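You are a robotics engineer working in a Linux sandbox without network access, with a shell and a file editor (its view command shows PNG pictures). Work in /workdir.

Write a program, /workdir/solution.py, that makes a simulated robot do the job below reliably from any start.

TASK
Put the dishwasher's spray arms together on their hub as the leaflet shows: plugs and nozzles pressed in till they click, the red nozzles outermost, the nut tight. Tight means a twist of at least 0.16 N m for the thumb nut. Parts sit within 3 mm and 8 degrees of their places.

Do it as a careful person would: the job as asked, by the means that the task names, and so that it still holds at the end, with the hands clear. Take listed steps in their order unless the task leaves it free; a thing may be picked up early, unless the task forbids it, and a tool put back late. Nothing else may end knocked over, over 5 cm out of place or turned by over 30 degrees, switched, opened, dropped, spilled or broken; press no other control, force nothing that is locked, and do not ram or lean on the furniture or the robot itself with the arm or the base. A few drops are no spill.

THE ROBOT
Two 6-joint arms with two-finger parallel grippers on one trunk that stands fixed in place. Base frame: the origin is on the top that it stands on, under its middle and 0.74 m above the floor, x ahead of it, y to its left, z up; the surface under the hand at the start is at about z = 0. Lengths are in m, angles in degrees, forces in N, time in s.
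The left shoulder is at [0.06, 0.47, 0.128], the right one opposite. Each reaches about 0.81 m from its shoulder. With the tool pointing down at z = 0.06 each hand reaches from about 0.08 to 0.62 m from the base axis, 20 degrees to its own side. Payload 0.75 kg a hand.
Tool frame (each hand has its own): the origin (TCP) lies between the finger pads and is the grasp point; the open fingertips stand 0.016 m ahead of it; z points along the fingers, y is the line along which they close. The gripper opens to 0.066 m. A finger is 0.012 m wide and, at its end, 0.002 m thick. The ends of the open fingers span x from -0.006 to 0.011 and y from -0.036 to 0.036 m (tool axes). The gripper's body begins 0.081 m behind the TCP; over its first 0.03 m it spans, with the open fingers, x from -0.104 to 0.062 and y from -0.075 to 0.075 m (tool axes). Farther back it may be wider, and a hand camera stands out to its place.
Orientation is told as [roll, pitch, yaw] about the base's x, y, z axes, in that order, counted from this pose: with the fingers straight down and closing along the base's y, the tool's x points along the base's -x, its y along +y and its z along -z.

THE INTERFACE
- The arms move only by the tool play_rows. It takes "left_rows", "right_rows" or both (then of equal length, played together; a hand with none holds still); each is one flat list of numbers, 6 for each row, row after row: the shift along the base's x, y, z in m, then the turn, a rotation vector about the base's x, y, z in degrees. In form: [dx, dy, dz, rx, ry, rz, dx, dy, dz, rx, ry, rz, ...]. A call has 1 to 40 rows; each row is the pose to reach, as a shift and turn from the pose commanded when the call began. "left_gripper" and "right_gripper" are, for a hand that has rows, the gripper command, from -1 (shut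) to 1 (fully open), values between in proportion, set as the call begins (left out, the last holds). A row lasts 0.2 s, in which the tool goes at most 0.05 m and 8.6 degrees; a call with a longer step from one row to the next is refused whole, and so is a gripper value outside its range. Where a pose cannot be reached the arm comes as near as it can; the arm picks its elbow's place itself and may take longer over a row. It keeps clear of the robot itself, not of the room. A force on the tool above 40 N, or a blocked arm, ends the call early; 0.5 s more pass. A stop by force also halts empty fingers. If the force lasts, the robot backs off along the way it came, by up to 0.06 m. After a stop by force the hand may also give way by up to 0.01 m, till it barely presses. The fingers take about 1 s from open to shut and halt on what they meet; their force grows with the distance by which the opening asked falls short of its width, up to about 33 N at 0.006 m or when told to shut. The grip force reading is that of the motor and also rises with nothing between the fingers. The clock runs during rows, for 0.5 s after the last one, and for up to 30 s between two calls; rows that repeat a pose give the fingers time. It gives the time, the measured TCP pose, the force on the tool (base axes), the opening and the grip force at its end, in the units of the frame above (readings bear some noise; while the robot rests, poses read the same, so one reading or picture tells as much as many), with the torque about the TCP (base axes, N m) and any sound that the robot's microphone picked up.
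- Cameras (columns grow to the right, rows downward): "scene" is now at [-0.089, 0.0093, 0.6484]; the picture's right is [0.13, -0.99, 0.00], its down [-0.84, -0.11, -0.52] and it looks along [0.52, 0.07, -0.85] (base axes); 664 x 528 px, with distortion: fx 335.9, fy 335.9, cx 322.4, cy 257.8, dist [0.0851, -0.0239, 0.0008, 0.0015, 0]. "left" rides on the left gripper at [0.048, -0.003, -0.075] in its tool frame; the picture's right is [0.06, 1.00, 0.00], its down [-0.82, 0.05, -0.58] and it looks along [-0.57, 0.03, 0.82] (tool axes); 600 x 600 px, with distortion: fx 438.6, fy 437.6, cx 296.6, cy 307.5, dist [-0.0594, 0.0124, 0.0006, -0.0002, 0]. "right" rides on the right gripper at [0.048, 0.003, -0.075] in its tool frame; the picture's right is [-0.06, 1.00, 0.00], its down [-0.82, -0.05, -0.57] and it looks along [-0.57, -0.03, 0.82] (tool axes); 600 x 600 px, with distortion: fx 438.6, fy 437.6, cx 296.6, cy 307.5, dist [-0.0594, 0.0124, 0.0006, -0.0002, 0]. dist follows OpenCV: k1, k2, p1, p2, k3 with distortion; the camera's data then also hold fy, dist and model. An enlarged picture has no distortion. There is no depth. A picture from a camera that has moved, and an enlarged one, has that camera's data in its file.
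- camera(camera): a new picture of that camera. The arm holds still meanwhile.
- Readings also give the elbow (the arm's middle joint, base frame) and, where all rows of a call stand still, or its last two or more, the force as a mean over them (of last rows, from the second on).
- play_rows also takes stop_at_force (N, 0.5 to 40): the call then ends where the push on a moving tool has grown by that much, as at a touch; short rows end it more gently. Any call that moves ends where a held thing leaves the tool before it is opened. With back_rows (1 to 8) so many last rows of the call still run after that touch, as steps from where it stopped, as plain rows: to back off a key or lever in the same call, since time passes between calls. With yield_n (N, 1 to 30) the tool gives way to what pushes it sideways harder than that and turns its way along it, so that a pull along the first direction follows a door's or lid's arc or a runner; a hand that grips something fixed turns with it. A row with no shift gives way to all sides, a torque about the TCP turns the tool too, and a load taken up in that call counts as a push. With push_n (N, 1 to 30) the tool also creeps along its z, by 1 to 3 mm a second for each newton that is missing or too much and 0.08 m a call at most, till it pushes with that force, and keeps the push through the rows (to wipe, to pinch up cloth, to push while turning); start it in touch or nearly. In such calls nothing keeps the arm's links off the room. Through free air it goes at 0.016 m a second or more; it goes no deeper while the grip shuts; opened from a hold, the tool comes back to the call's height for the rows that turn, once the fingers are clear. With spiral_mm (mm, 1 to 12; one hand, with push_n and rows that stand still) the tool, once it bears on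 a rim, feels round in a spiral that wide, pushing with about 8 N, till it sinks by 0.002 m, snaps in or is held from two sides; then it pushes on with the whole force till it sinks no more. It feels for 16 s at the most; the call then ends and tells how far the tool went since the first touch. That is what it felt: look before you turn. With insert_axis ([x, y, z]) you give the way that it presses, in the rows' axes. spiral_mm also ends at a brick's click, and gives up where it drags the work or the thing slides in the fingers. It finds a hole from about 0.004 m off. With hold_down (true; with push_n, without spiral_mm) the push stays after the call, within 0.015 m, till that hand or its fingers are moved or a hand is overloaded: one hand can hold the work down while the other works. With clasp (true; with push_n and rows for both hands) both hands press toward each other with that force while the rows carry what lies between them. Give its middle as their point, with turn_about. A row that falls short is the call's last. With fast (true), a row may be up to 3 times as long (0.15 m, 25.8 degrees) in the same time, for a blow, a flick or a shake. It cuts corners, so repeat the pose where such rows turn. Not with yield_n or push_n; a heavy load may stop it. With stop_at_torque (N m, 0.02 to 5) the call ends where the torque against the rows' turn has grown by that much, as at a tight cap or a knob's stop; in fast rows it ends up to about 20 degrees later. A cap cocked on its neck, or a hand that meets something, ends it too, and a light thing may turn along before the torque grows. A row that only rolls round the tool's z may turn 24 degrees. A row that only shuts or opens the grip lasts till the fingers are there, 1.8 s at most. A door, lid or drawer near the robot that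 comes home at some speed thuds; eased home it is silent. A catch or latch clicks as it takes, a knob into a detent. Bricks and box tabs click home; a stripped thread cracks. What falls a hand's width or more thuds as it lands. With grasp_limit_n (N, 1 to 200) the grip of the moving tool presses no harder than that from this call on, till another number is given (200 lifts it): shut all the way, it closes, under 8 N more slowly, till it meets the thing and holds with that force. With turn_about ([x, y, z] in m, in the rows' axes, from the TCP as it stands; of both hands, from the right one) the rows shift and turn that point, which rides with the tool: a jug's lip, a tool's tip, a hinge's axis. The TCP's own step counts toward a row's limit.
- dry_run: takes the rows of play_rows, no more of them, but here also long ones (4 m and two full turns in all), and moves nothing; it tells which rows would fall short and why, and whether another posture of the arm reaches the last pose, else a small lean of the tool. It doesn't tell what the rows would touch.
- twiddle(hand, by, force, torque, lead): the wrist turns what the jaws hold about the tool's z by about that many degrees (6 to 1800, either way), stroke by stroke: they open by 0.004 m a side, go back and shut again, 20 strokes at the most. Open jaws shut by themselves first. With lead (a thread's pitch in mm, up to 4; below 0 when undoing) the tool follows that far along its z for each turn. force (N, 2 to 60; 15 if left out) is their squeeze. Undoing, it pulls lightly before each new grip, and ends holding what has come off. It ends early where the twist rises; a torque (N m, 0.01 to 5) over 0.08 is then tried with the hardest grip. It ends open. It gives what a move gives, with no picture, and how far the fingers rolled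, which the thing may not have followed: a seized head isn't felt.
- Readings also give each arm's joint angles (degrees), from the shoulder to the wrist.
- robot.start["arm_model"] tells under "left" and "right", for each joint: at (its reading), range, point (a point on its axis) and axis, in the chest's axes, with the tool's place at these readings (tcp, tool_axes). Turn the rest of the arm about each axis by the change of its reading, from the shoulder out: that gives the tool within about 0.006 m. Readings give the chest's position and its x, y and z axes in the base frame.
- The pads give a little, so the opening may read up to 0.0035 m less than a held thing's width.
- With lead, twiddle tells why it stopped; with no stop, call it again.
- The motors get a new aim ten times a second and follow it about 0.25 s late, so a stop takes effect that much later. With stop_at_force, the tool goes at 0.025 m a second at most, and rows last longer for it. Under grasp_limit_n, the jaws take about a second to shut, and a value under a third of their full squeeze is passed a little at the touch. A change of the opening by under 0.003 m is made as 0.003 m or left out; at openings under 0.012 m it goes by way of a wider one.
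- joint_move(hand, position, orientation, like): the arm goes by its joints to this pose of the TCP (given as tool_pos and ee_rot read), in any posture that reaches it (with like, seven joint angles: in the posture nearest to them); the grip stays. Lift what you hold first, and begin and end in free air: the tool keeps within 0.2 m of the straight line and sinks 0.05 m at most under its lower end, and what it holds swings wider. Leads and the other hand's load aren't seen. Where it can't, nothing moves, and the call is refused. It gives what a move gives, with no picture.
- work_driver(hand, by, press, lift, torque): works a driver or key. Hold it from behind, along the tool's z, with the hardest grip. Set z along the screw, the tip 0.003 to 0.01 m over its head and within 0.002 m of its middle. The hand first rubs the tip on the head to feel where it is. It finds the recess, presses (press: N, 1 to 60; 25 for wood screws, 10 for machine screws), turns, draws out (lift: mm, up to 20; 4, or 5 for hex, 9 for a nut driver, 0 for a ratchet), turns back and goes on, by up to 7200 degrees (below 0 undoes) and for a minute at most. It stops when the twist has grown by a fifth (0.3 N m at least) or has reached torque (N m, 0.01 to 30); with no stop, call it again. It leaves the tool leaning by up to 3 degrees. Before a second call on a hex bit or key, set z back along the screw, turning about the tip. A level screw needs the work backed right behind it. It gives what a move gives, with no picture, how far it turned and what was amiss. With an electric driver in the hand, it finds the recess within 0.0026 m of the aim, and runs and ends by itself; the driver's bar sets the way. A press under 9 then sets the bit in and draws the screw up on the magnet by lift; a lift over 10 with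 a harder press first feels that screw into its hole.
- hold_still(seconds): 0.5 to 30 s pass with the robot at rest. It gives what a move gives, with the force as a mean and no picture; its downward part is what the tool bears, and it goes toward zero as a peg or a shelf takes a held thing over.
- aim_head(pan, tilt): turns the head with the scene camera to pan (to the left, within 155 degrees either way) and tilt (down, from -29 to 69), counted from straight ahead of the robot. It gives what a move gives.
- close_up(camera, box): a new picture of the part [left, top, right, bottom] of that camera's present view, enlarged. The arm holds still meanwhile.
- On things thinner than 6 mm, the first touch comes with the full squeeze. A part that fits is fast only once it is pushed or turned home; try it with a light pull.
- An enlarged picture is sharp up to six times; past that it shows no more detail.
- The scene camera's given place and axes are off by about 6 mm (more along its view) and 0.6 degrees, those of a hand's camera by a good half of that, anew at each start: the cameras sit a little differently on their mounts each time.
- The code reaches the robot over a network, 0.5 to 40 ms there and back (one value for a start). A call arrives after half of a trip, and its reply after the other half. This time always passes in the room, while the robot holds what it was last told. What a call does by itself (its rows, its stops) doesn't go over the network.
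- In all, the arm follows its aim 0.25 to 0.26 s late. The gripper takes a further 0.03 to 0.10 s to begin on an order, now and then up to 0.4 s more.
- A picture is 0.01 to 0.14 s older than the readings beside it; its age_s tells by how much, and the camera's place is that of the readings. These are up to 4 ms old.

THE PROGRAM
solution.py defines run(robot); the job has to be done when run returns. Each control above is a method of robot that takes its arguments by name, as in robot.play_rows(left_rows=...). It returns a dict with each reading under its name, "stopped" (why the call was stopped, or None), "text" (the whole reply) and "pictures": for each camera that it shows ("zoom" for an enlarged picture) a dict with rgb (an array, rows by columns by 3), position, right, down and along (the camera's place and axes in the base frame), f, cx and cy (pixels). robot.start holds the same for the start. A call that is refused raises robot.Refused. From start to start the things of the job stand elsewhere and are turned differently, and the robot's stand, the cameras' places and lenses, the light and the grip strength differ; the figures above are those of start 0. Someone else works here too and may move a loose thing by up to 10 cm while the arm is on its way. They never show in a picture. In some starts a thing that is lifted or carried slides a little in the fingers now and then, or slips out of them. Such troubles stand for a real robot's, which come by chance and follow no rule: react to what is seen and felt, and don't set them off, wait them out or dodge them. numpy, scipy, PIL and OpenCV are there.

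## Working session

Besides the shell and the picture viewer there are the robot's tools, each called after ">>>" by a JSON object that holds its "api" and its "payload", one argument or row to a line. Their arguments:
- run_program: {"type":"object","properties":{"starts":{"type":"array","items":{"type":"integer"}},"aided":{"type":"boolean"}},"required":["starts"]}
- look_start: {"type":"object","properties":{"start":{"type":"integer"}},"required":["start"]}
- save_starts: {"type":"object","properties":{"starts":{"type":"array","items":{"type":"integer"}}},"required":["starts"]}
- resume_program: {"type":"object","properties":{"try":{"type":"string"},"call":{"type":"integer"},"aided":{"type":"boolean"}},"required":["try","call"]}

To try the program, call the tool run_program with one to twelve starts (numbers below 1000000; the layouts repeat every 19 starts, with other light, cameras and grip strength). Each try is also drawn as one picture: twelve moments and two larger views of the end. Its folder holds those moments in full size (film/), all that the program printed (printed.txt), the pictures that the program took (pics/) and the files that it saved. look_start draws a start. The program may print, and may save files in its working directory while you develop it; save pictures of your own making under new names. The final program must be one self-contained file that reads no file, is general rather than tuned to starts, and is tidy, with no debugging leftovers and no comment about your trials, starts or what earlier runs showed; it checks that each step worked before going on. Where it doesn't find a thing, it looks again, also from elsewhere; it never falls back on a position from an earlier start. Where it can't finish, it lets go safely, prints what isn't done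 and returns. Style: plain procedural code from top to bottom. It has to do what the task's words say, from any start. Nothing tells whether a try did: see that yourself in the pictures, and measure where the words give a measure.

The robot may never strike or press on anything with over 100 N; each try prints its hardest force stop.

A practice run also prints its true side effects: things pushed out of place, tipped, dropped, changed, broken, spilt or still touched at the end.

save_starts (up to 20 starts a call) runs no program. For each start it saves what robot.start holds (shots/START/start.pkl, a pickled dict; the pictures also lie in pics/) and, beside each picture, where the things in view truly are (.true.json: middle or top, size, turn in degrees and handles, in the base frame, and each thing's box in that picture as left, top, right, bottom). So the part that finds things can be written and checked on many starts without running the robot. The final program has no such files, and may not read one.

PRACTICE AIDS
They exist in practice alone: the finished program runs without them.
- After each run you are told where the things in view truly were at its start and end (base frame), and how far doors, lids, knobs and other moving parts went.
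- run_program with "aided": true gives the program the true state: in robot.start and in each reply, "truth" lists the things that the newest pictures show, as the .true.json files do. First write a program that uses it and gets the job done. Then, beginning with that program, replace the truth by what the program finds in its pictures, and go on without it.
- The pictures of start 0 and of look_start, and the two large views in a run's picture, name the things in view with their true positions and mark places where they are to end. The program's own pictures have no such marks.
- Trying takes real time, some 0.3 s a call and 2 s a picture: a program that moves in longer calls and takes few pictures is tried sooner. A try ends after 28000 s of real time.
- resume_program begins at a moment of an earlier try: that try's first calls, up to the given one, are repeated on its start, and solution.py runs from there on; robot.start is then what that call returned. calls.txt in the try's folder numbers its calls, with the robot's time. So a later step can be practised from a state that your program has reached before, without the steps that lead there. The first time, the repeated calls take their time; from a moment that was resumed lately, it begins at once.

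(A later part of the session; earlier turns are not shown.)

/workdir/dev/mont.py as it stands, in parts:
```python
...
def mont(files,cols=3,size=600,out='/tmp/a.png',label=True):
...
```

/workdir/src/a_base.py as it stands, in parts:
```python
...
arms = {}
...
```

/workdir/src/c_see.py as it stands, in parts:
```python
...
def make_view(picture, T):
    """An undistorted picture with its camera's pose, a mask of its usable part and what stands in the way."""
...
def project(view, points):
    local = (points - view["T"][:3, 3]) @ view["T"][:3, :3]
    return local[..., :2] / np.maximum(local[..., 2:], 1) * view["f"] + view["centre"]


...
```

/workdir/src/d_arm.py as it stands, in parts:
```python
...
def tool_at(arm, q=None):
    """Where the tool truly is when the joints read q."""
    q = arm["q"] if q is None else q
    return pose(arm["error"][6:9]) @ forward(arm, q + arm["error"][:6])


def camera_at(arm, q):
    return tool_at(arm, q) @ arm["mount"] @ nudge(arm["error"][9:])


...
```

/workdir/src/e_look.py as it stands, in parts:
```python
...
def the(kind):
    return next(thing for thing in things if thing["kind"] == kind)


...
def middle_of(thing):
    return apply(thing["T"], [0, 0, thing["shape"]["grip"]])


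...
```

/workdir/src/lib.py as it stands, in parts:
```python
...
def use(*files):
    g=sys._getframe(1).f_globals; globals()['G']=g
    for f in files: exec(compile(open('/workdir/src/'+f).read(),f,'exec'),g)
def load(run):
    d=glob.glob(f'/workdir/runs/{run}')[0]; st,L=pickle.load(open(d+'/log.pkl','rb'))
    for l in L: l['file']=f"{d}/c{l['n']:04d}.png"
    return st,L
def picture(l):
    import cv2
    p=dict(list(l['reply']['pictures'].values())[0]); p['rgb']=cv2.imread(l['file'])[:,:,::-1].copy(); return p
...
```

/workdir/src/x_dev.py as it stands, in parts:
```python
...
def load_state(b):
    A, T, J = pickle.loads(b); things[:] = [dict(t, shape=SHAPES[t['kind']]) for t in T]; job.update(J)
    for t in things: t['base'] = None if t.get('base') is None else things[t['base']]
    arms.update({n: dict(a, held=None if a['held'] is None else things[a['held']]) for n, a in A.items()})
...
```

```bash
cd /workdir/src; cat h_job.py x_dev.py x_main.py lib.py v.py mk.sh ed.py mkcp.py
```

```text
# ---------------------------------------------------------------- the job

TRIES = 6
STROKE = 160
SNUG, TIGHT = 0.09, 0.25


def place_for_hub(hub):
    """The nearest place to slide the hub to where both hands work on it with ease."""
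    here = hub["T"][:3, 3]
    points = surroundings(here, *[thing for thing in things if thing["base"] or thing is hub])
    points = points[points[:, 2] < 40, :2]
    least = min(norm(points - here[:2], axis=1).min() - 1, 85)
    best = (np.inf, here)
    for place in [here * [1, 1, 0], *grid((250, -160), (340, 100), 10)]:
        way = np.linspace(here[:2], place[:2], 8)
        reach = {name: norm(place[:2] - arm["shoulder"][:2]) for name, arm in arms.items()}
        cost = max(reach["right"] - 485, 0) + max(reach["left"] - 560, 0) + 0.15 * norm(place - here)
        if cost < best[0] and norm(points - way[:, None], axis=2).min() > least:
            best = (cost, place)
    return best[1]


def spindle_grips(arm, hub, way):
    """Grips low on the bare spindle, each with its cost for dragging the hub this way."""
    low = max([49] + [thing["T"][2, 3] + thing["shape"]["height"] for thing in things if thing["base"] is hub])
    points = surroundings(hub["T"][:3, 3] + way, hub)
    for yaw in range(0, 360, 15) if low < 112 else ():
        for lean in (15, 25, 35):
            T = tool_pose(hub["T"][:3, 3] + [0, 0, low + 14], yaw, lean) @ pose((0, 0, 6))
            cost = sum(pose_cost(arm, pose(shift) @ T, points, 14, 40) for shift in (0 * way, way))
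            yield cost + 8 * (1 - (T[:3, 1] @ way / norm(way)) ** 2), arm, T


def centre_hub():
    """If the hub stands awkwardly, take it by its spindle and drag it to a better place."""
    hub = the("hub")
    place = place_for_hub(hub)
    way = (place - hub["T"][:3, 3]) * [1, 1, 0]
    free = [arm for arm in arms.values() if arm["calibrated"] and not arm["held"] and norm(way) > 15]
    options = [option for arm in free for option in spindle_grips(arm, hub, way) if option[0] < 2 * NO_ROOM]
    if not options:
        return
    _, arm, grip = min(options, key=lambda option: option[0])
    hold = inv(grip) @ hub["T"]
    make_room_for(arm)
    travel(arm, raised(grip, 175 - apply(grip, TIP)[2]), opening=FULL_OPENING)
    spot(arm, hub, 20)
    move(arm, hub["T"] @ inv(hold), stride=25, opening=40)
    set_fingers(arm, 0)
    note("spindle", arm["name"], arm["width"], way)
    if not 9 < arm["width"] < 17:
        raise Trouble("the fingers did not close on the spindle")
    goal, hold, drag = tool_at(arm), inv(tool_at(arm)) @ hub["T"], np.zeros(3)
    for _ in range(8):
        way = (place - (tool_at(arm) @ hold)[:3, 3]) * [1, 1, 0]
        if norm(way) < 8:
            break
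        step = way * min(0.8, 60 / norm(way))
        path = [joints_for(arm, T) for T in between(arm, goal, pose(step) @ goal, 6)]
        drags = np.linspace(drag, 3 * way / norm(way), len(path))
        drive(arm, path, push=drags, touching=True)
        goal, drag = pose(step) @ goal, drags[-1]
    relax(arm)
    shift_thing(hub, pose(((tool_at(arm) @ hold) - hub["T"])[:3, 3] * [1, 1, 0]) @ hub["T"])
    set_fingers(arm, FULL_OPENING)
    move(arm, raised(tool_at(arm), TRAVEL_HEIGHT - apply(tool_at(arm), TIP)[2]))
    spot(arm, hub, 20)


def slide_down(arm):
    """Thread the held part on the spindle and lower it to its seat, in stages that show if it hangs."""
    thing = arm["held"]
    line_up(arm)
    dip(arm, 12, 0, foot_of(arm))
    goal = thing["base"]["T"] @ thing["seat"] @ inv(arm["hold"])
    for stage in (*range(int(entry_of(thing)) - 26, 5, -22), 0):
        path = [joints_for(arm, T) for T in between(arm, tool_at(arm), raised(goal, stage), 10)]
        bear_down(arm, path, 3) if stage == 0 else drive(arm, path, touching=True)
        check_grip(arm)
        note("stage", stage, (tool_at(arm) - goal)[:3, 3])
        if (tool_at(arm) - goal)[2, 3] > stage + 7:
            raise Trouble(f"the {thing['kind']} hangs on the spindle")
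    let_go(arm)


def start_in(arm):
    """Set the held plug or nozzle a little way into its hole, or the nut onto the spindle's end."""
    thing = arm["held"]
    for _ in range(4):
        line_up(arm)
        job["clicked"] = False
        dip(arm, 8, 0, foot_of(arm))
        dip(arm, 4, 3, foot_of(arm))
        if height_over_seat(arm) < entry_of(thing) - 2.2:
            return
        move(arm, raised(tool_at(arm), 15), stride=8)
    raise Trouble(f"the {thing['kind']} does not go in")


def check_seat(arm, thing):
    travel(arm, viewpoint(arm, middle_of(thing), 20, 0, 0, 15), opening=FULL_OPENING)
    if abs(inspect(arm, thing)) > 4:
        raise Trouble(f"the {thing['kind']} is not down on its seat")


def press_home(arm, thing):
    """Press on a plug's or nozzle's head with the shut fingers, harder and harder until it clicks."""
    def head():
        return pose(apply(thing["T"], [0, 0, thing["shape"]["height"]]))

    points = surroundings(middle_of(thing), thing)
    ways = [tool_pose((0, 0, 0), yaw, lean) @ pose((-4 * np.sign(lean), 0, 0)) for yaw in range(0, 360, 15) for lean in (0, 12, 24)]
    way = min(ways, key=lambda way: pose_cost(arm, head() @ way, points, 0, 0))
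    travel(arm, raised(head() @ way, 25), opening=40)
    if inspect(arm, thing) < 2.5 and job["clicked"]:
        return
    move(arm, raised(head() @ way, 12), opening=0)
    settle(arm, head() @ way, 0.7, gap=4)
    dip(arm, 5, 3)
    q, job["clicked"] = arm["q"], False
    for push in range(8, 37, 4):
        reply = drive(arm, [q] * 4, push=np.outer(push + np.array([-3, -1.5, 0, 0]), [0, 0, -1]), touching=True)
        note("press", push, apply(tool_at(arm), TIP) - head()[:3, 3], reply[arm["name"] + "_contact_force"])
        if job["clicked"]:
            break
    drive(arm, [q] * 4, push=np.outer(push * np.array([0.6, 0.3, 0, 0]), [0, 0, -1]), touching=True)
    move(arm, raised(head() @ way, 25), stride=15, opening=40)
    if inspect(arm, thing) > (2.5 if job["clicked"] else 0.8):
        raise Trouble(f"the {thing['kind']} did not click home")


def tighten(arm, nut):
    """Screw the nut down stroke by stroke: quickly while it is far from its seat, then feeling for the twist."""
    def upright_over_nut(height):
        T = pose(nut["base"]["T"][:3, 3] + [0, 0, nut["seat"][2, 3] + height + 4.5 + TIP[2]], DOWN)
        return T @ pose(axes=turn(z=joints_for(arm, T)[5] - arm["q"][5]))

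    if norm((tool_at(arm) - nut["T"])[:3, 3]) > 50:
        travel(arm, upright_over_nut(35), opening=46)
    free, twist, snug_steps = [], 0, 0
    for _ in range(14):
        set_fingers(arm, 46)
        roll(arm, arm["q"][5] - STROKE)
        left = inspect(arm, nut, 8)
        settle(arm, upright_over_nut(left), 0.7, np.zeros(3))
        set_fingers(arm, 0)
        if not 29 < arm["width"] < 36:
            raise Trouble("the fingers did not close on the nut")
        while arm["q"][5] > 2 - STROKE and twist < TIGHT and snug_steps < 12:
            felt = roll(arm, min(3 if twist > SNUG else 12 if left < 2.6 else 110, arm["q"][5] + STROKE))
            free += [felt] if len(free) < 5 else []
            twist = felt - min(np.median(free), 0.15)
            snug_steps = snug_steps + 1 if twist > SNUG else 0
            if twist > 0.06 or left > 2.6: note("twist", arm["q"][5], felt, twist, arm["width"])
        if twist >= TIGHT or snug_steps >= 12:
            break
    set_fingers(arm, 46)
    move(arm, raised(tool_at(arm), 25), stride=12)
    if inspect(arm, nut, 8) > 2 or twist < 0.2:
        raise Trouble("the nut is not tight")


def fit_part(thing):
    """Take a part from wherever it is now to the end of its step in the leaflet."""
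    arm = arms[thing["hand"]]
    if thing["T"] is None:
        hunt(thing)
    if thing["T"] is None:
        thing.update(base=the(thing["goes on"]), T=the(thing["goes on"])["T"] @ thing["seat"])
    if not thing["base"]:
        arm = arm if arm["held"] else fetch(thing)
        make_room_for(arm)
        if thing["kind"] == "nut":
            start_in(arm)
            roll(arm, arm["q"][5] + STROKE)
            let_go(arm)
        else:
            start_in(arm) if "stem" in thing["shape"] else slide_down(arm)
            if arm["held"]:
                let_go(arm)
            move(arm, backed_off(tool_at(arm), 25), stride=12)
    make_room_for(arm)
    finish = tighten if thing["kind"] == "nut" else press_home if "stem" in thing["shape"] else check_seat
    finish(arm, thing)
    thing["done"], job["clicked"] = True, False


def calibrate_next_arm():
    arm = min((arm for arm in arms.values() if not arm["calibrated"]),
              key=lambda arm: norm(arm["shoulder"] - the("hub")["T"][:3, 3]))
    make_room_for(arm)
    calibrate(arm)


def clear_hands(keep_load):
    """After trouble: open empty fingers, draw both hands back, and put down what they hold unless it is to be kept."""
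    for arm in arms.values():
        with suppress(Trouble):
            check_grip(arm)
        if arm["held"]:
            arm["held"]["base"] = None
        elif arm["width"] < 55:
            set_fingers(arm, arm["width"] + 10)
        if arm["aim"] is None:
            take_command(arm)
        park(arm)
    for arm in arms.values():
        if arm["held"] and not keep_load:
            set_down(arm, rests_for(arm, arm["held"]))
            park(arm)
    for thing in things:
        if thing["base"] and not thing["done"]:
            thing["T"] = thing["base"]["T"] @ thing["seat"]


def persist(step, *arguments):
    """Do a step. When it goes wrong, clear the hands, look over the table anew and try again."""
    for attempt in range(TRIES):
        try:
            if attempt or "fixtures" not in job:
                clear_hands(keep_load=attempt % 2)
                survey()
            if the("hub")["T"] is None:
                hunt(the("hub"))
            if the("hub")["T"] is None:
                raise Trouble("the hub is nowhere to be seen")
            centre_hub()
            return step(*arguments)
        except Trouble as trouble:
            print(f"Trying again, as {trouble}.")
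            checkpoint("trouble")
    raise Trouble("the tries are used up")


def set_up(robot):
    job.clear()
    job.update(robot=robot, clicked=False)
    arms.update({name: set_up_arm(name, robot.start) for name in ("left", "right")})
    take_readings(robot.start)
    things[:] = [{"kind": kind, "shape": SHAPES[kind], "hand": SHAPES[kind]["zone"], "goes on": base,
                  "seat": pose((x, 0, z)), "T": None, "base": None, "done": base is None, "doubt": 8}
                 for kind, base, x, z in [("hub", None, 0, 0), *LEAFLET]]
    robot.aim_head(pan=0, tilt=56)


def run(robot):
    set_up(robot)
    try:
        while not all(arm["calibrated"] for arm in arms.values()):
            persist(calibrate_next_arm)
            checkpoint("calibrated")
        for thing in things:
            if not thing["done"]:
                persist(fit_part, thing)
                checkpoint(thing["kind"])
    except Trouble as trouble:
        print(f"Giving up: {trouble}.")
    for _ in range(3):
        with suppress(Trouble):
            clear_hands(keep_load=False)
            break
    undone = [thing["kind"] for thing in things if not thing["done"]]
    print("Not fitted: " + ", ".join(undone) if undone else "The spray arms are put together.")


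# ---- development only
import pickle, time, os
np.set_printoptions(precision=2, suppress=True, linewidth=200)
def note(*a): print('   ', *[round(x, 2) if isinstance(x, float) else x for x in a])
def dump_state():
    idx = lambda t: None if t is None else [k for k, o in enumerate(things) if o is t][0]
    return pickle.dumps(({n: dict(a, held=idx(a['held'])) for n, a in arms.items()}, [{k: idx(v) if k == 'base' else v for k, v in t.items() if k != 'shape'} for t in things], {k: v for k, v in job.items() if k != 'robot'}))
def load_state(b):
    A, T, J = pickle.loads(b); things[:] = [dict(t, shape=SHAPES[t['kind']]) for t in T]; job.update(J)
    for t in things: t['base'] = None if t.get('base') is None else things[t['base']]
    arms.update({n: dict(a, held=None if a['held'] is None else things[a['held']]) for n, a in A.items()})
class Spy:
    def __init__(s, robot):
        s.r = robot; s.start = robot.start; s.Refused = robot.Refused; s.n = 0; s.t0 = time.time(); s.t = robot.start.get('t'); s.truth = robot.start.get('truth'); s.log = []
    def __getattr__(s, name):
        def call(**kw):
            r = getattr(s.r, name)(**kw); s.n += 1; s.t = r.get('t', s.t)
            if r.get('truth'): s.truth = r['truth']
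            d = {k: v for k, v in r.items() if k != 'pictures'}
            if r.get('pictures'):
                d['pictures'] = {}
                for c, p in r['pictures'].items():
                    d['pictures'][c] = {k: v for k, v in p.items() if k != 'rgb'}
                    cv2.imwrite(f'c{s.n:04d}.png', p['rgb'][:, :, ::-1], [cv2.IMWRITE_PNG_COMPRESSION, 1])
            s.log.append(dict(n=s.n, call=name, kw=kw, reply=d, tag=job.get('tag'), state=dump_state() if r.get('pictures') else None))
            if r.get('stopped'): print(f'  [{s.n}] STOP', r['stopped'])
            snd = [l for l in r.get('text', '').split('\n') if 'sound' in l.lower() or 'heard' in l.lower()]
            if snd: print(f'  [{s.n}]', snd)
            return r
        return call
    def save(s):
        st = {k: v for k, v in s.start.items() if k != 'pictures'}; st['pictures'] = {c: {k: v for k, v in p.items() if k != 'rgb'} for c, p in s.start.get('pictures', {}).items()}
        pickle.dump((st, s.log), open('log.pkl', 'wb'))
        print('calls', s.n, 'sim', s.t, 'real', round(time.time() - s.t0))

def checkpoint(name):
    r = job['robot']; job['t'] = r.t; job['n'] = r.n + job.get('n0', 0); open(f'cp_{job["n"]:04d}.pkl', 'wb').write(dump_state()); print(f'== {name}: call {job["n"]} (own {r.n}) t {r.t}')
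def restore(robot):
    """on a resumed try, load the checkpoint whose joint readings match"""
    import glob
    if robot.start['t'] < 1: return None
    for f in sorted(glob.glob('/workdir/runs/*/cp_*.pkl'), key=os.path.getmtime, reverse=True):
        A = pickle.load(open(f, 'rb'))[0]
        if all(np.abs(inverse(a, read_pose(robot.start, n)) - a['q']).max() < 0.25 for n, a in A.items()) and abs(pickle.load(open(f, 'rb'))[2].get('t', -9) - robot.start['t']) < 3:
            load_state(open(f, 'rb').read()); job['robot'] = robot; job['n0'] = job['n']; print('restored', f); return os.path.basename(f)[3:-4]
    raise Exception('no checkpoint')
_run, _set_up = run, set_up
def set_up(robot):
    if not restore(robot): _set_up(robot)
def run(robot):
    robot = Spy(robot)
    try: _run(robot)
    finally:
        robot.save()
        for t in robot.truth or []: print('   T', t['name'], t['centre'], t.get('yaw'), t.get('tilt'))
import glob,pickle,sys,os
def use(*files):
    g=sys._getframe(1).f_globals; globals()['G']=g
    for f in files: exec(compile(open('/workdir/src/'+f).read(),f,'exec'),g)
def load(run):
    d=glob.glob(f'/workdir/runs/{run}')[0]; st,L=pickle.load(open(d+'/log.pkl','rb'))
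    for l in L: l['file']=f"{d}/c{l['n']:04d}.png"
    return st,L
def picture(l):
    import cv2
    p=dict(list(l['reply']['pictures'].values())[0]); p['rgb']=cv2.imread(l['file'])[:,:,::-1].copy(); return p
sys.path.append('/workdir/dev')
from mont import mont
def overlay(view,items,scale=1,crop=None):
    import cv2,numpy as np
    g=G
    im=cv2.resize(view['rgb'][:,:,::-1],None,fx=scale,fy=scale,interpolation=cv2.INTER_CUBIC); allu=[]
    for it in items:
        P,U,N=g['outline'](view,*it); ok=g['sample'](view['free'],U)>0
        if not ok.any(): continue
        o,s=g['edges_across'](view,U[ok],N[ok],2); good=((s>0)&(abs(o)<1.2)).any(1); allu.append(U[ok])
        for u,k in zip(U[ok],good): cv2.circle(im,tuple(int(v) for v in np.round(((u+.5)*scale-.5)*16)),16,(0,255,0) if k else (255,0,255),-1,cv2.LINE_AA,4)
    if crop and allu:
        u=np.vstack(allu)*scale; c=(u.min(0)+u.max(0))/2; h=(u.max(0)-u.min(0)).max()/2*crop
        im=im[int(max(0,c[1]-h)):int(c[1]+h),int(max(0,c[0]-h)):int(c[0]+h)]
    return im
NAME={'spray arm hub':'hub','bearing ring':'ring','wide wash arm':'wide arm','spacer bush':'spacer','narrow rinse arm':'narrow arm','flush plug':'plug','white nozzle':'white nozzle','red nozzle':'red nozzle','thumb nut':'nut'}
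def fit_dims(build,d,sig,V,spread,rounds=(6,4,3,2,2,2),minshare=0.45):
    import numpy as np
    from scipy.spatial import cKDTree
    g=G; d=np.array(d,float)+1e-3; d0=d.copy(); n=len(d); V=[[v,T] for v,T in V]
    for reach in rounds:
        sh=build(d); shs=[build(d+1e-3*e) for e in np.eye(n)]; H=np.diag(1/np.square(sig)); b=H@(d0-d); shares=[]
        for it in V:
            v=it[0]; f=g['fit'](v,sh,it[1],spread,reaches=(reach+2,reach,2)); T=it[1]=f['T']; shares.append(f['share'])
            if f['share']<minshare: continue
            P,U,N=g['outline'](v,sh,T); ok=g['sample'](v['free'],U)>0; P,U,N=P[ok],U[ok],N[ok]; J=[]
            for s in shs:
                P2,U2,_=g['outline'](v,s,T); dist,j=cKDTree(P2).query(P); J.append(((U2[j]-U)*N).sum(1)/1e-3*(dist<0.01))
            for e in np.eye(6): J.append(((g['project'](v,g['apply'](T@g['nudge'](e*1e-3),P))-U)*N).sum(1)/1e-3)
            J=np.array(J).T; o,s=g['edges_across'](v,U,N,reach); w=max(reach/2.5,.7); votes=s*np.exp(-.5*(o/w)**2); k=votes.argmax(1); r=np.arange(len(k))
            W=J.T*votes[r,k]; A=W@J; A[n:,n:]+=np.diag(1/np.square(spread)); c=W@o[r,k]; K=A[:n,n:]@np.linalg.inv(A[n:,n:])
            H=H+A[:n,:n]-K@A[n:,:n]; b=b+c[:n]-K@c[n:]
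        d=d+np.linalg.solve(H,b)*1.3; print(d,'share',np.mean(shares).round(2))
    print('sd',np.sqrt(np.diag(np.linalg.inv(H))))
    return d,V
def tracks(run):
    """(name, commanded joint path, q before, q after, log entry) for each play_rows call"""
    import numpy as np
    from scipy.spatial.transform import Rotation
    g=G; st,L=load(run); A=pickle.loads([l for l in L if l['state']][0]['state'])[0]; aim={}; out=[]; prev=st
    for l in L:
        r=l['reply']
        if l['call']=='joint_move': aim[l['kw']['hand']]=g['pose'](1000*np.array(l['kw']['position']),Rotation.from_euler('xyz',l['kw']['orientation'],degrees=True).as_matrix()@g['DOWN'])
        if l['call']=='play_rows':
            for n in A:
                if n+'_rows' in l['kw']:
                    R=np.reshape(l['kw'][n+'_rows'],(-1,6)); Ts=[aim[n]]+[g['pose'](aim[n][:3,3]+1000*x[:3],g['turn'](*x[3:])@aim[n][:3,:3]) for x in R]
                    out.append((n,np.array([g['inverse'](A[n],T) for T in Ts]),g['inverse'](A[n],g['read_pose'](prev,n)),g['inverse'](A[n],g['read_pose'](r,n)),l,A[n]))
                    aim[n]=g['read_pose'](r,n) if r['stopped'] else Ts[-1]
        if 'left_tool_pos' in r: prev=r
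    return out
"""v.py run n [n...]: pictures with the known things drawn in"""
import sys; sys.path.insert(0,'/workdir/src')
from lib import *
use('a_base.py','b_shapes.py','c_see.py','d_arm.py','e_look.py','f_plan.py','g_hands.py','h_job.py','x_dev.py')
ims=[]; plain='-p' in sys.argv
for a in sys.argv[1:]:
    if a=='-p': continue
    if 'start' in a: st,L=load(a); P=[l for l in L if l['state']]; n0=L[0]['n']; continue
    l=P[int(a)] if int(a)<0 else [l for l in P if l['n']>=int(a)][0]; load_state(l['state']); p=picture(l); c=l['kw']['camera']
    if c=='scene': v=make_view(p,camera_pose(p)); items=[(t['shape'],t['T']) for t in known_things()]
    else:
        arm=arms[c]; v=make_view(p,camera_at(arm,arm['q']))
        if arm['held']: arm['held']['T']=tool_at(arm)@arm['hold']
        items=[(t['shape'],t['T']) for t in known_things() if norm(middle_of(t)-tool_at(arm)[:3,3])<330 and apply(inv(v['T']),middle_of(t))[2]>20]
    im=overlay(v,[] if plain else items); cv2.putText(im,f"{l['n']}",(4,20),0,0.6,(0,255,255),1); ims.append(im)
mont(ims,min(3,len(ims)),600)
#!/bin/bash
cd /workdir/src; cat "$@" > ../solution.py; python3 -m py_compile ../solution.py
def edit(f, *pairs):
    s=open(f).read()
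    for a,b in pairs:
        assert s.count(a)==1,(f,a,s.count(a))
        s=s.replace(a,b)
    open(f,'w').write(s)
def cut(f,a,b,new):
    s=open(f).read(); i=s.index(a); j=s.index(b,i) if b else len(s)
    open(f,'w').write(s[:i]+new+s[j:])
"""mkcp.py run n name: a checkpoint from the state at picture n; resume at the printed call"""
import sys,pickle
run,n,name=sys.argv[1],int(sys.argv[2]),sys.argv[3]
st,L=pickle.load(open(f'/workdir/runs/{run}/log.pkl','rb'))
l=[l for l in L if l['n']>=n and l['state']][0]; p=[x for x in L if x['n']<l['n'] and 'left_tool_pos' in x['reply']][-1]
A,T,J=pickle.loads(l['state']); J['t']=p['reply']['t']; J['n']=p['n']+J.get('n0',0)
pickle.dump((A,T,J),open(f'/workdir/runs/{run}/cp_{name}.pkl','wb')); print('picture',l['n'],'resume at',J['n'],'t',J['t'])
```

```bash
cd /workdir; grep -n "" runs/023_start13/printed.txt | sed -n '/== narrow/,$p' | cut -c1-170 | head -60; ls runs/ | tail -30
```

```text
165:== narrow arm: call 249 (own 249) t 437.3
166:    grip nut right 0.13 (np.float64(0.0), array([-19.97,  23.08,  98.05,   0.46,  59.36,  -5.1 ]))
167:    spot nut [-0.26  0.61  1.64] [-0.   -0.31  0.  ] 0.74 72
168:    spot nut [-0.05  0.23  0.34] [-0.07 -0.14 -0.  ] 0.66 64
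169:    settle 0 0.51 -0.09
170:    width 32.8 33.3 [-0.75  0.05  0.1 ]
171:    hold [-1.4   0.11  2.    0.12 -0.65 -0.  ] 0.7 49 (-4, 0, -4, 0, -12, 0)
172:    spot hub [-2.51 -0.31  0.5 ] [ 0.6  -0.64 -0.  ] 0.65 119
173:    hold [-0.04 -0.04 -0.02 -0.14  0.14 -0.  ] 0.7 49 (-4, 0, -4, 0, -12, 0)
174:    spot hub [0.72 0.79 2.09] [-0.51  0.43  0.  ] 0.95 82
175:    lined up 1.85 2.05
176:    settle 1 0.37 0.97
177:    hold [ 1.42 -0.06 -1.89 -0.19  0.49  0.  ] 0.69 46 (-4, 0, -4, 0, -12, 0)
178:    spot hub [-0.21  0.18 -0.06] [-0.45  0.05 -0.  ] 1.0 91
179:    lined up 3.06 2.89
180:    settle 3 0.53 1.72
181:    hold [-1.37  0.01  1.75 -0.06 -0.37 -0.  ] 0.71 49 (0, 0, 0, 0, 0, 0)
182:    spot hub [-0.01 -0.22 -0.23] [-0.11  0.16 -0.  ] 0.99 88
183:    lined up 0.93 0.21
184:    hold [ 1.01  0.17  0.16  0.39 -2.1   0.01] 0.68 48 (-4, 0, -4, 0, -12, 0)
185:    over seat [0.96 0.69 5.84] [1.21 0.74 5.79]
186:    spot hub [1.54 0.31 1.93] [-1.04  1.51 -0.01] 0.59 84
187:    inspect nut [-1.41  0.03  8.48 -0.24  0.88 -0.  ] 0.27 26
188:Trying again, as the nut is not on its seat.
189:== trouble: call 279 (own 279) t 485.4
190:    survey hub 0.85 [255.57 -37.17   0.  ] 0.0
191:    turn narrow arm -3.0 0.27
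192:    turn wide arm -1.5 0.26
193:    survey nut 1.03 [355.08 -44.71  16.65] 90.0
194:    survey red nozzle 1.29 [ 356.27 -262.27   21.25] 0.0
195:    survey red nozzle 1.19 [ 238.11 -383.45   13.22] 90.0
196:    survey white nozzle 1.31 [ 253.06 -200.94   21.25] 0.0
197:    survey white nozzle 1.29 [ 268.02 -280.22   21.25] 0.0
198:    survey white nozzle 1.26 [ 372.73 -341.55   21.25] 0.0
199:    survey white nozzle 1.22 [ 341.31 -184.49   21.25] 0.0
200:    grip nut right 40 None
201:    grip nut left 40 None
202:    rests [ 0.02  0.03 10.   10.   10.   10.   10.   10.   10.   10.   10.   10.  ]
203:Trying again, as there is no way to take the nut as it lies.
204:== trouble: call 285 (own 285) t 494.6
205:    survey hub 0.86 [255.57 -37.17   0.  ] 0.0
206:    turn narrow arm 0.0 0.26
207:    turn wide arm 0.0 0.26
208:    survey nut 1.05 [355.08 -44.71  16.65] 90.0
209:    survey red nozzle 1.28 [ 356.27 -262.27   21.25] 0.0
210:    survey red nozzle 1.19 [ 238.11 -383.45   13.22] 90.0
211:    survey white nozzle 1.33 [ 253.06 -200.94   21.25] 0.0
212:    survey white nozzle 1.28 [ 268.02 -280.22   21.25] 0.0
213:    survey white nozzle 1.25 [ 372.73 -341.55   21.25] 0.0
214:    survey white nozzle 1.23 [ 341.31 -184.49   21.25] 0.0
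215:    grip nut right 40 None
216:    grip nut left 40 None
217:    rests [ 0.02  0.03 10.   10.   10.   10.   10.   10.   10.   10.   10.   10.  ]
218:Trying again, as there is no way to take the nut as it lies.
219:== trouble: call 289 (own 289) t 494.6
220:    survey hub 0.86 [255.57 -37.17   0.  ] 0.0
221:    turn narrow arm 0.0 0.27
222:    turn wide arm 0.0 0.26
223:    survey nut 1.05 [355.08 -44.71  16.65] 90.0
224:    survey red nozzle 1.29 [ 356.27 -262.27   21.25] 0.0
009_start0
010_start0
010_start12
010_start14
010_start8
011_start0
012_start0
012_start13
012_start6
013_start0
013_start8
014_start0
014_start13
014_start6
015_start6
016_start0
016_start8
017_start0
017_start8
018_start8
019_start8
020_start8
021_start8
022_start8
023_start0
023_start13
023_start14
023_start18
023_start4
023_start9
```

```bash
cd /workdir; cat > src/nutcrop.py <<'E'
import sys; sys.path.insert(0,'/workdir/src')
from lib import *
use('a_base.py','b_shapes.py','c_see.py','d_arm.py','e_look.py','f_plan.py','g_hands.py','h_job.py','x_dev.py')
ims=[]
for a in sys.argv[1:]:
    if 'start' in a: st,L=load(a); P=[l for l in L if l['state']]; continue
    l=[l for l in P if l['n']>=int(a)][0]; load_state(l['state']); p=picture(l); c=l['kw']['camera']
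    arm=arms[c]; v=make_view(p,camera_at(arm,arm['q'])); t=the('nut')
    if arm['held']: arm['held']['T']=tool_at(arm)@arm['hold']
    u=project(v,middle_of(t)); d=norm(middle_of(t)-v['T'][:3,3]); h=int(30*v['f'][0]/d)
    im=cv2.getRectSubPix(v['rgb'][:,:,::-1].copy(),(2*h,2*h),tuple(map(float,u)))
    im=(255*(im/255.)**0.5).astype(np.uint8); im=cv2.resize(im,(500,500),interpolation=cv2.INTER_CUBIC)
    cv2.putText(im,f"{l['n']}",(4,20),0,0.6,(0,255,255),1); ims.append(im)
mont(ims,min(4,len(ims)),450)
E
python3 - <<'E'
import sys; sys.path.insert(0,'/workdir/src')
from lib import *
for r,n in (('023_start13',249),('023_start18',244),('023_start4',239)):
    st,L=load(r); print(r,[(l['n'],l['kw']['camera'][0]) for l in L if l['state'] and n<l['n']<n+70])
E
```

```text
023_start13 [(252, 'r'), (254, 'r'), (260, 'r'), (262, 'r'), (265, 'r'), (270, 'r'), (273, 'r'), (279, 'r'), (282, 's'), (283, 's'), (284, 's'), (285, 's'), (286, 's'), (287, 's'), (288, 's'), (289, 's'), (290, 's'), (291, 's'), (292, 's'), (293, 's'), (294, 's'), (295, 's'), (296, 's'), (297, 's'), (298, 's'), (299, 's'), (300, 's'), (301, 's')]
023_start18 [(247, 'r'), (249, 'r'), (256, 'r'), (258, 'r'), (261, 'r'), (264, 'r'), (266, 'r'), (270, 'r'), (273, 'r'), (279, 'r'), (282, 's'), (283, 's'), (284, 's'), (285, 's'), (286, 's'), (287, 's'), (288, 's'), (289, 's'), (290, 's'), (291, 's'), (292, 's'), (293, 's'), (294, 's'), (295, 's'), (296, 's'), (297, 's'), (298, 's'), (299, 's'), (300, 's'), (301, 's')]
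023_start4 [(242, 'r'), (244, 'r'), (253, 'r'), (255, 'r'), (259, 'r'), (261, 's'), (262, 's'), (263, 's'), (264, 's'), (266, 'r'), (268, 'r'), (273, 'r'), (276, 'r'), (280, 'r'), (285, 'r'), (289, 'r'), (297, 'r'), (304, 's'), (305, 's'), (306, 's'), (307, 's')]
```

```bash
cd /workdir; python3 src/nutcrop.py 023_start13 252 254 262 279 023_start18 247 249 261 279 023_start4 242 244 255 285
```

```text
(no output)
```

View /tmp/a.png

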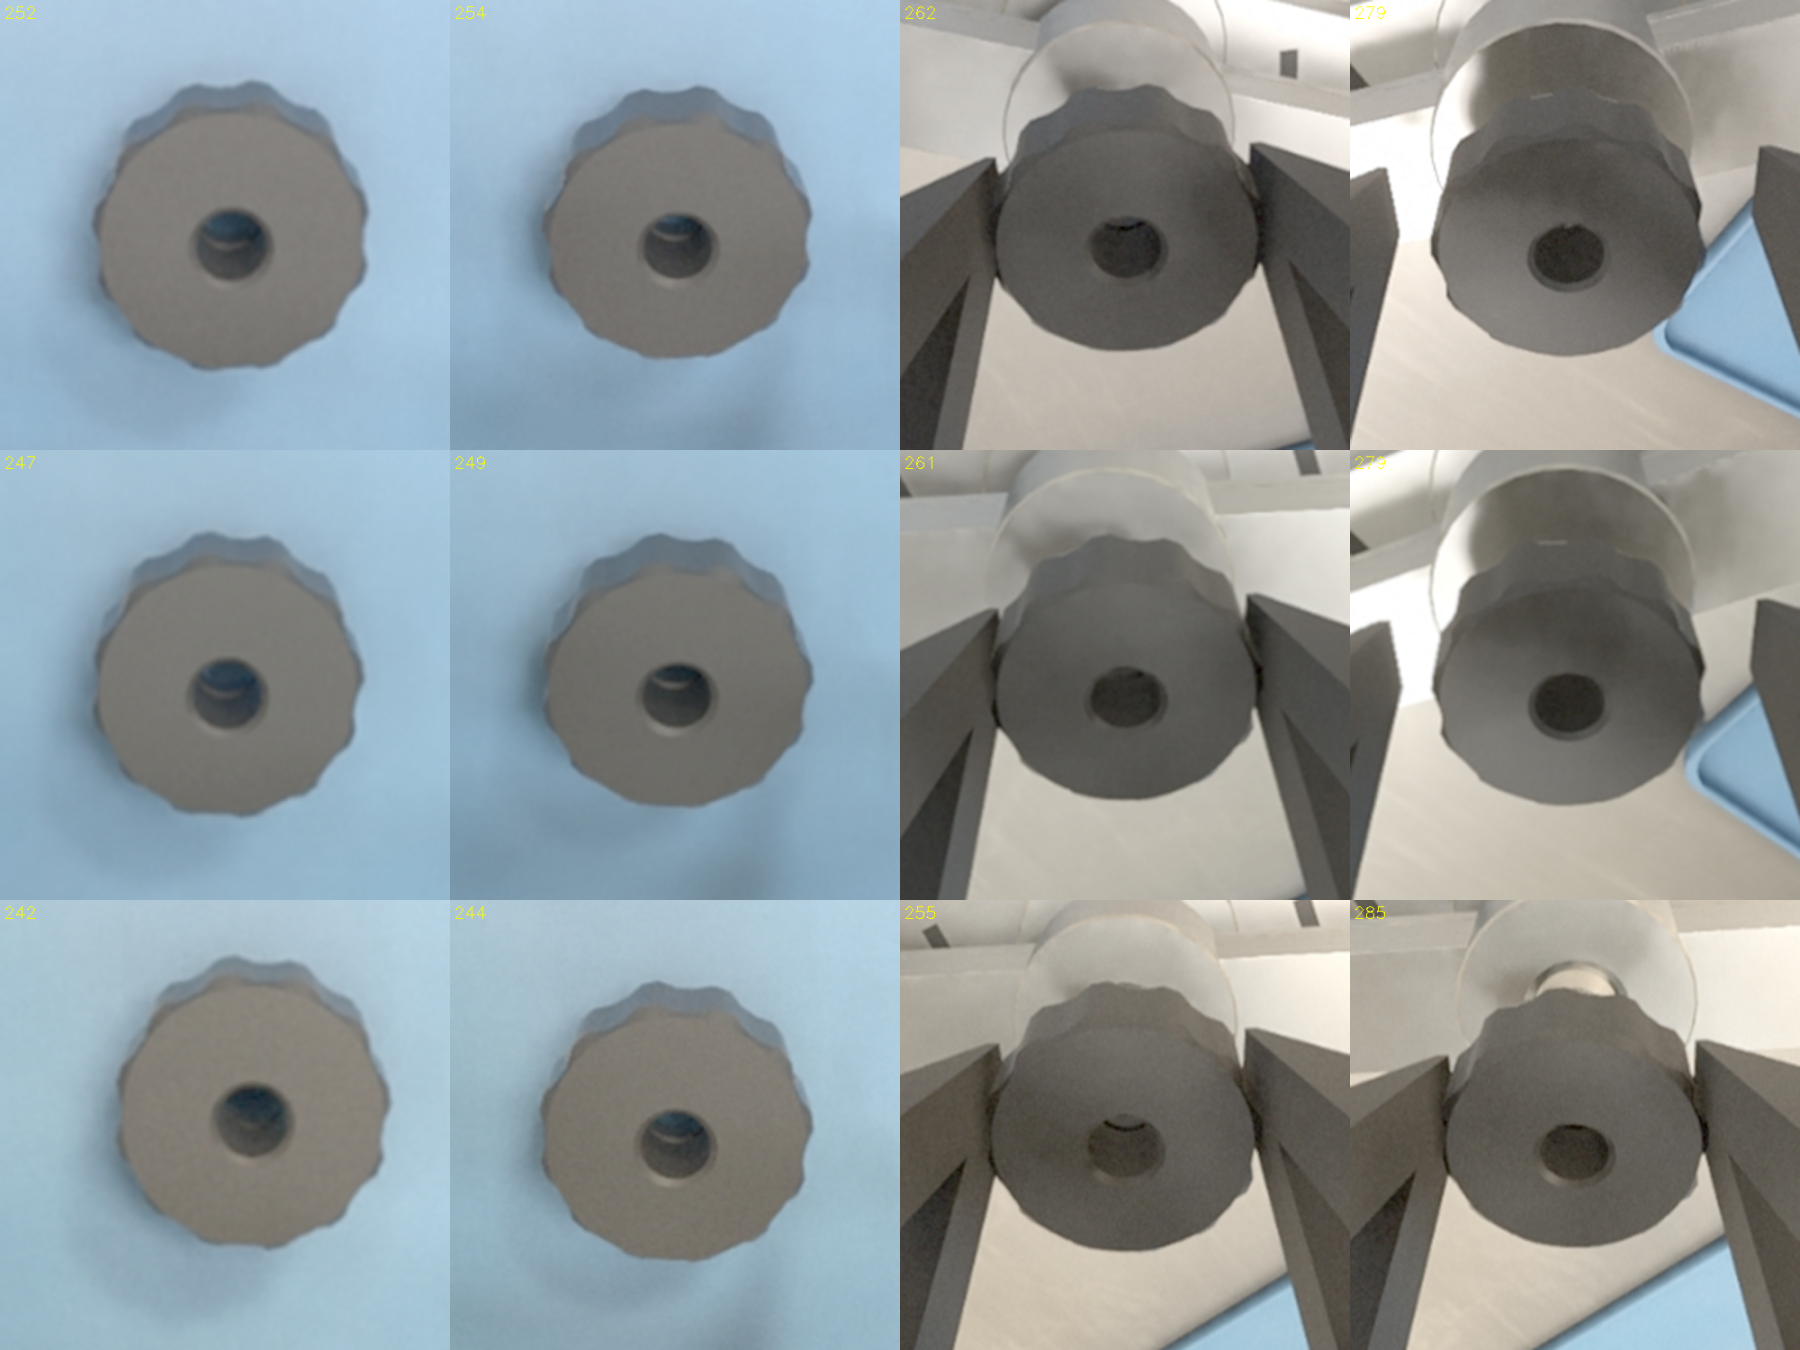

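```bash
cd /workdir; for s in 0 9 13; do echo start $s; grep -n "" runs/023_start$s/printed.txt | sed -n '/grip ring/,/== ring/p' | cut -c1-130 | grep -v survey | grep -E "stage|lined|Trying|spot hub|inspect" | head -30; done
```

```text
start 0
28:    spot hub [-0.04 -0.82 -0.16] [0.17 0.18 0.  ] 0.83 209
30:    spot hub [ 0.27 -0.16  0.04] [-0.01 -0.06 -0.  ] 0.94 203
31:    lined up 1.59 8.48
34:    spot hub [0.11 0.32 0.53] [0.37 0.07 0.  ] 0.93 194
35:    lined up 0.45 -1.37
36:    stage 70 [ 0.37 -0.75 77.75]
37:Trying again, as the ring hangs on the spindle.
53:    spot hub [-1.26 -1.38 -1.62] [ 0.32 -0.15 -0.  ] 0.86 206
55:    spot hub [ 0.36 -0.46 -0.22] [-0.03 -0.02 -0.  ] 0.92 182
56:    lined up 1.34 5.22
59:    spot hub [-0.48  0.56  0.68] [0.35 0.13 0.  ] 0.95 172
60:    lined up 0.65 -1.63
61:    stage 70 [-0.01  0.21 70.69]
62:    stage 48 [ 0.32 -0.05 48.81]
63:    stage 26 [ 0.34 -0.19 27.01]
64:    stage 0 [0.75 0.06 0.19]
65:    spot hub [ 0.66  0.29 -0.8 ] [-0.12 -0.13 -0.  ] 0.85 431
66:    inspect ring [-0.28  0.5   0.97 -0.63  0.25  0.  ] 0.91 98
start 9
28:    spot hub [-0.23  0.34 -0.18] [ 0.   -0.02 -0.  ] 0.81 179
30:    spot hub [ 0.06 -0.33 -0.23] [-0.03  0.02  0.  ] 0.96 156
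31:    lined up 0.9 3.38
34:    spot hub [0.08 0.46 0.44] [ 0.15  0.04 -0.  ] 0.95 149
35:    lined up 0.05 -0.89
36:    stage 70 [-0.48 -0.76 78.7 ]
37:Trying again, as the ring hangs on the spindle.
53:    spot hub [3.4  4.03 0.87] [ 0.07  0.09 -0.  ] 0.77 128
55:    spot hub [-0.38 -0.13  0.08] [-0.03  0.03  0.  ] 0.93 143
56:    lined up 1.43 4.95
59:    spot hub [-0.16  0.13  0.51] [ 0.17  0.05 -0.  ] 0.95 141
60:    lined up 0.18 -2.41
61:    stage 70 [-0.49  0.71 72.06]
62:    stage 48 [-0.27  0.26 50.09]
63:    stage 26 [-0.08  0.53 27.84]
64:    stage 0 [-0.07  0.21  0.63]
65:    spot hub [ 0.12 -0.29 -1.04] [-0.12  0.    0.  ] 0.91 452
66:    inspect ring [-0.28 -0.13  0.73 -0.49  0.36  0.  ] 0.87 94
start 13
28:    spot hub [ 0.57  0.47 -0.11] [-0.03 -0.09 -0.  ] 0.86 207
30:    spot hub [-0.04 -0.38 -0.19] [-0.02  0.05  0.  ] 0.95 199
31:    lined up 0.58 5.72
34:    spot hub [-0.33  0.49  0.19] [0.19 0.08 0.  ] 0.94 189
35:    lined up 0.95 -0.56
38:    spot hub [0.24 0.18 0.01] [ 0.08 -0.08 -0.  ] 0.93 187
39:    lined up 0.59 -0.87
40:    stage 70 [-0.15  0.33 69.58]
41:    stage 48 [ 0.23  0.08 47.99]
42:    stage 26 [-0.79  0.22 26.02]
43:    stage 0 [ 0.16 -0.14  0.57]
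44:    spot hub [ 0.13 -0.33 -1.11] [-0.02  0.05  0.  ] 0.88 441
45:    inspect ring [ 0.03 -0.46  0.64 -0.44  0.44  0.  ] 0.87 95
```

```bash
cd /workdir; for s in 0 4 9 13 14 18; do echo start $s; grep -B1 -A1 "Trying" runs/023_start$s/printed.txt | grep -v "^--" | paste - - - | cut -c1-260 | sed 's/  */ /g' | head -8; done
```

```text
start 0
 stage 70 [ 0.37 -0.75 77.75]	Trying again, as the ring hangs on the spindle.	== trouble: call 78 (own 78) t 155.8
 spot hub [ 0.29 -0.22 0.45] [-0.25 -0.13 -0. ] 0.52 234	Trying again, as the hub is not where it was.	== trouble: call 110 (own 110) t 216.1
 spot hub [-3.57 -0.14 -0.4 ] [ 0.98 -0.06 -0. ] 0.49 207	Trying again, as the hub is not where it was.	== trouble: call 117 (own 117) t 230.9
 spot hub [ 0.52 -0.32 0.19] [-0.22 -0.1 -0. ] 0.53 148	Trying again, as the hub is not where it was.	== trouble: call 282 (own 282) t 501.6
 spot hub [-3.57 -1.01 -1.42] [ 0.31 -0.2 0. ] 0.42 112	Trying again, as the hub is not where it was.	== trouble: call 289 (own 289) t 515.6
 spot hub [-3.52 -1.32 -2.23] [ 0.35 -0.2 -0. ] 0.52 137	Trying again, as the hub is not where it was.	== trouble: call 312 (own 312) t 557.5
 spot hub [-3.05 -1.08 -1.47] [ 0.29 -0.37 0. ] 0.49 135	Trying again, as the hub is not where it was.	== trouble: call 319 (own 319) t 571.3
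 [342] STOP stopped in row 5 (left hand): the held thing left the tool; the commanded pose is now the measured one	Trying again, as the left arm was stopped: stopped in row 5 (left hand): the held thing left the tool; the commanded pose is now the measured on
start 4
 spot hub [-19.5 -5.43 -0.39] [-0.22 -0.46 0. ] 0.13 41	Trying again, as the hub is not where it was.	== trouble: call 29 (own 29) t 61.0
 spot hub [-0.04 -0.04 -0.11] [-0.17 0.37 0. ] 1.0 39	Trying again, as the hub is not where it was.	== trouble: call 259 (own 259) t 462.7
 settle 4 0.6 -0.58	Trying again, as the nut could not be lined up.	== trouble: call 294 (own 294) t 514.8
 settle 3 0.34 -0.46	Trying again, as the nut could not be lined up.	== trouble: call 358 (own 358) t 618.3
 settle 0 0.34 0.87	Trying again, as the nut could not be lined up.	== trouble: call 384 (own 384) t 657.9
 spot hub [0.27 0.02 0.01] [ 0.32 0.14 -0.01] 0.54 112	Trying again, as the hub is not where it was.	== trouble: call 434 (own 434) t 745.0
 survey white nozzle 1.24 [ 374.22 -411.86 21.25] 0.0	Trying again, as there is no way to put the nut in place as it is held.	== trouble: call 439 (own 439) t 749.8
start 9
 stage 70 [-0.48 -0.76 78.7 ]	Trying again, as the ring hangs on the spindle.	== trouble: call 79 (own 79) t 157.4
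 spot wide arm [0.11 0.1 0.08] [-0.09 -0.03 -0.42] 0.91 39	Trying again, as the wide arm is not where it was.	== trouble: call 144 (own 144) t 272.4
 settle 3 0.39 -0.05	Trying again, as the nut could not be lined up.	== trouble: call 311 (own 311) t 539.6
 settle 0 0.19 1.1	Trying again, as the nut could not be lined up.	== trouble: call 341 (own 341) t 584.3
 settle 1 0.43 -1.0	Trying again, as the nut could not be lined up.	== trouble: call 384 (own 384) t 657.1
 spot hub [-0.09 0.39 0.24] [ 0.17 -0.12 -0. ] 0.48 111	Trying again, as the hub is not where it was.	== trouble: call 409 (own 409) t 696.8
 spot hub [0.21 0.93 1.73] [-0.18 0.59 0. ] 0.54 56	Trying again, as the hub is not where it was.	== trouble: call 434 (own 434) t 746.7
 spot hub [3.31 0.51 1.05] [ 0.14 0.15 -0. ] 0.53 101	Trying again, as the hub is not where it was.	== trouble: call 441 (own 441) t 760.8
start 13
 inspect nut [-1.41 0.03 8.48 -0.24 0.88 -0. ] 0.27 26	Trying again, as the nut is not on its seat.	== trouble: call 279 (own 279) t 485.4
 rests [ 0.02 0.03 10. 10. 10. 10. 10. 10. 10. 10. 10. 10. ]	Trying again, as there is no way to take the nut as it lies.	== trouble: call 285 (own 285) t 494.6
 rests [ 0.02 0.03 10. 10. 10. 10. 10. 10. 10. 10. 10. 10. ]	Trying again, as there is no way to take the nut as it lies.	== trouble: call 289 (own 289) t 494.6
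 rests [ 0.02 0.03 10. 10. 10. 10. 10. 10. 10. 10. 10. 10. ]	Trying again, as there is no way to take the nut as it lies.	== trouble: call 293 (own 293) t 494.6
 rests [ 0.02 0.03 10. 10. 10. 10. 10. 10. 10. 10. 10. 10. ]	Trying again, as there is no way to take the nut as it lies.	== trouble: call 297 (own 297) t 494.6
 rests [ 0.02 0.03 10. 10. 10. 10. 10. 10. 10. 10. 10. 10. ]	Trying again, as there is no way to take the nut as it lies.	== trouble: call 301 (own 301) t 494.6
start 14
 calibrated left [-4.58 -0.21 0.07 1.35 -0.71 1.03 7.62 32.41 0.5 -3.85 -0.95 -4.84 0.22 0.41 -0.22] [1.06 0.93 0.65 1.77 1.05 0.91 1.61 2.01 1.45 1.53 2.12 1.88 2.51 2.11 2.14]	Trying again, as the left hand's views do not agree.	== trouble: call 5
 spot wide arm [-0.11 0.21 -0.47] [ 0.03 0.09 -0.01] 1.0 36	Trying again, as the wide arm is not where it was.	== trouble: call 200 (own 200) t 371.1
 spot wide arm [15.46 -9.87 0.08] [-0.29 -0.01 -0.27] 0.41 38	Trying again, as the wide arm is not where it was.	== trouble: call 207 (own 207) t 388.1
 spot wide arm [-3.3 -4.9 -0.68] [0. 0.02 3.26] 0.59 27	Trying again, as the wide arm is not where it was.	== trouble: call 233 (own 233) t 442.0
 spot wide arm [1. 0.95 0.18] [-0.24 -0.44 -1.41] 0.68 38	Trying again, as the wide arm is not where it was.	== trouble: call 242 (own 242) t 461.2
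 spot wide arm [ 5.03 -2.62 -0.32] [ 0.01 0.09 -0.05] 0.52 25	Trying again, as the wide arm is not where it was.	== trouble: call 274 (own 274) t 524.2
 inspect nut [ 2.29 0.32 5.83 -0.52 -2.22 -0. ] 0.47 45	Trying again, as the nut is not on its seat.	== trouble: call 384 (own 384) t 707.4
 rests [ 0.02 0.03 10. 10. 10. 10. 10. 10. 10. 10. 10. 10. ]	Trying again, as there is no way to take the nut as it lies.	== trouble: call 392 (own 392) t 729.6
start 18
 inspect nut [-0.96 -0.09 -3.31 1.84 -1.59 -0.04] 0.29 28	Trying again, as the nut is not on its seat.	== trouble: call 279 (own 279) t 479.2
 rests [ 0.02 0.02 10. 10. 10. 10. 10. 10. 10. 10. 10. 10. ]	Trying again, as there is no way to take the nut as it lies.	== trouble: call 285 (own 285) t 488.4
 rests [ 0.02 0.02 10. 10. 10. 10. 10. 10. 10. 10. 10. 10. ]	Trying again, as there is no way to take the nut as it lies.	== trouble: call 289 (own 289) t 488.4
 rests [ 0.02 0.02 10. 10. 10. 10. 10. 10. 10. 10. 10. 10. ]	Trying again, as there is no way to take the nut as it lies.	== trouble: call 293 (own 293) t 488.4
 rests [ 0.02 0.02 10. 10. 10. 10. 10. 10. 10. 10. 10. 10. ]	Trying again, as there is no way to take the nut as it lies.	== trouble: call 297 (own 297) t 488.4
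 rests [ 0.02 0.02 10. 10. 10. 10. 10. 10. 10. 10. 10. 10. ]	Trying again, as there is no way to take the nut as it lies.	== trouble: call 301 (own 301) t 488.4
```

```bash
cd /workdir; python3 src/v.py 023_start0 110 117 282 289 023_start14 207 233
```

```text
(no output)
```

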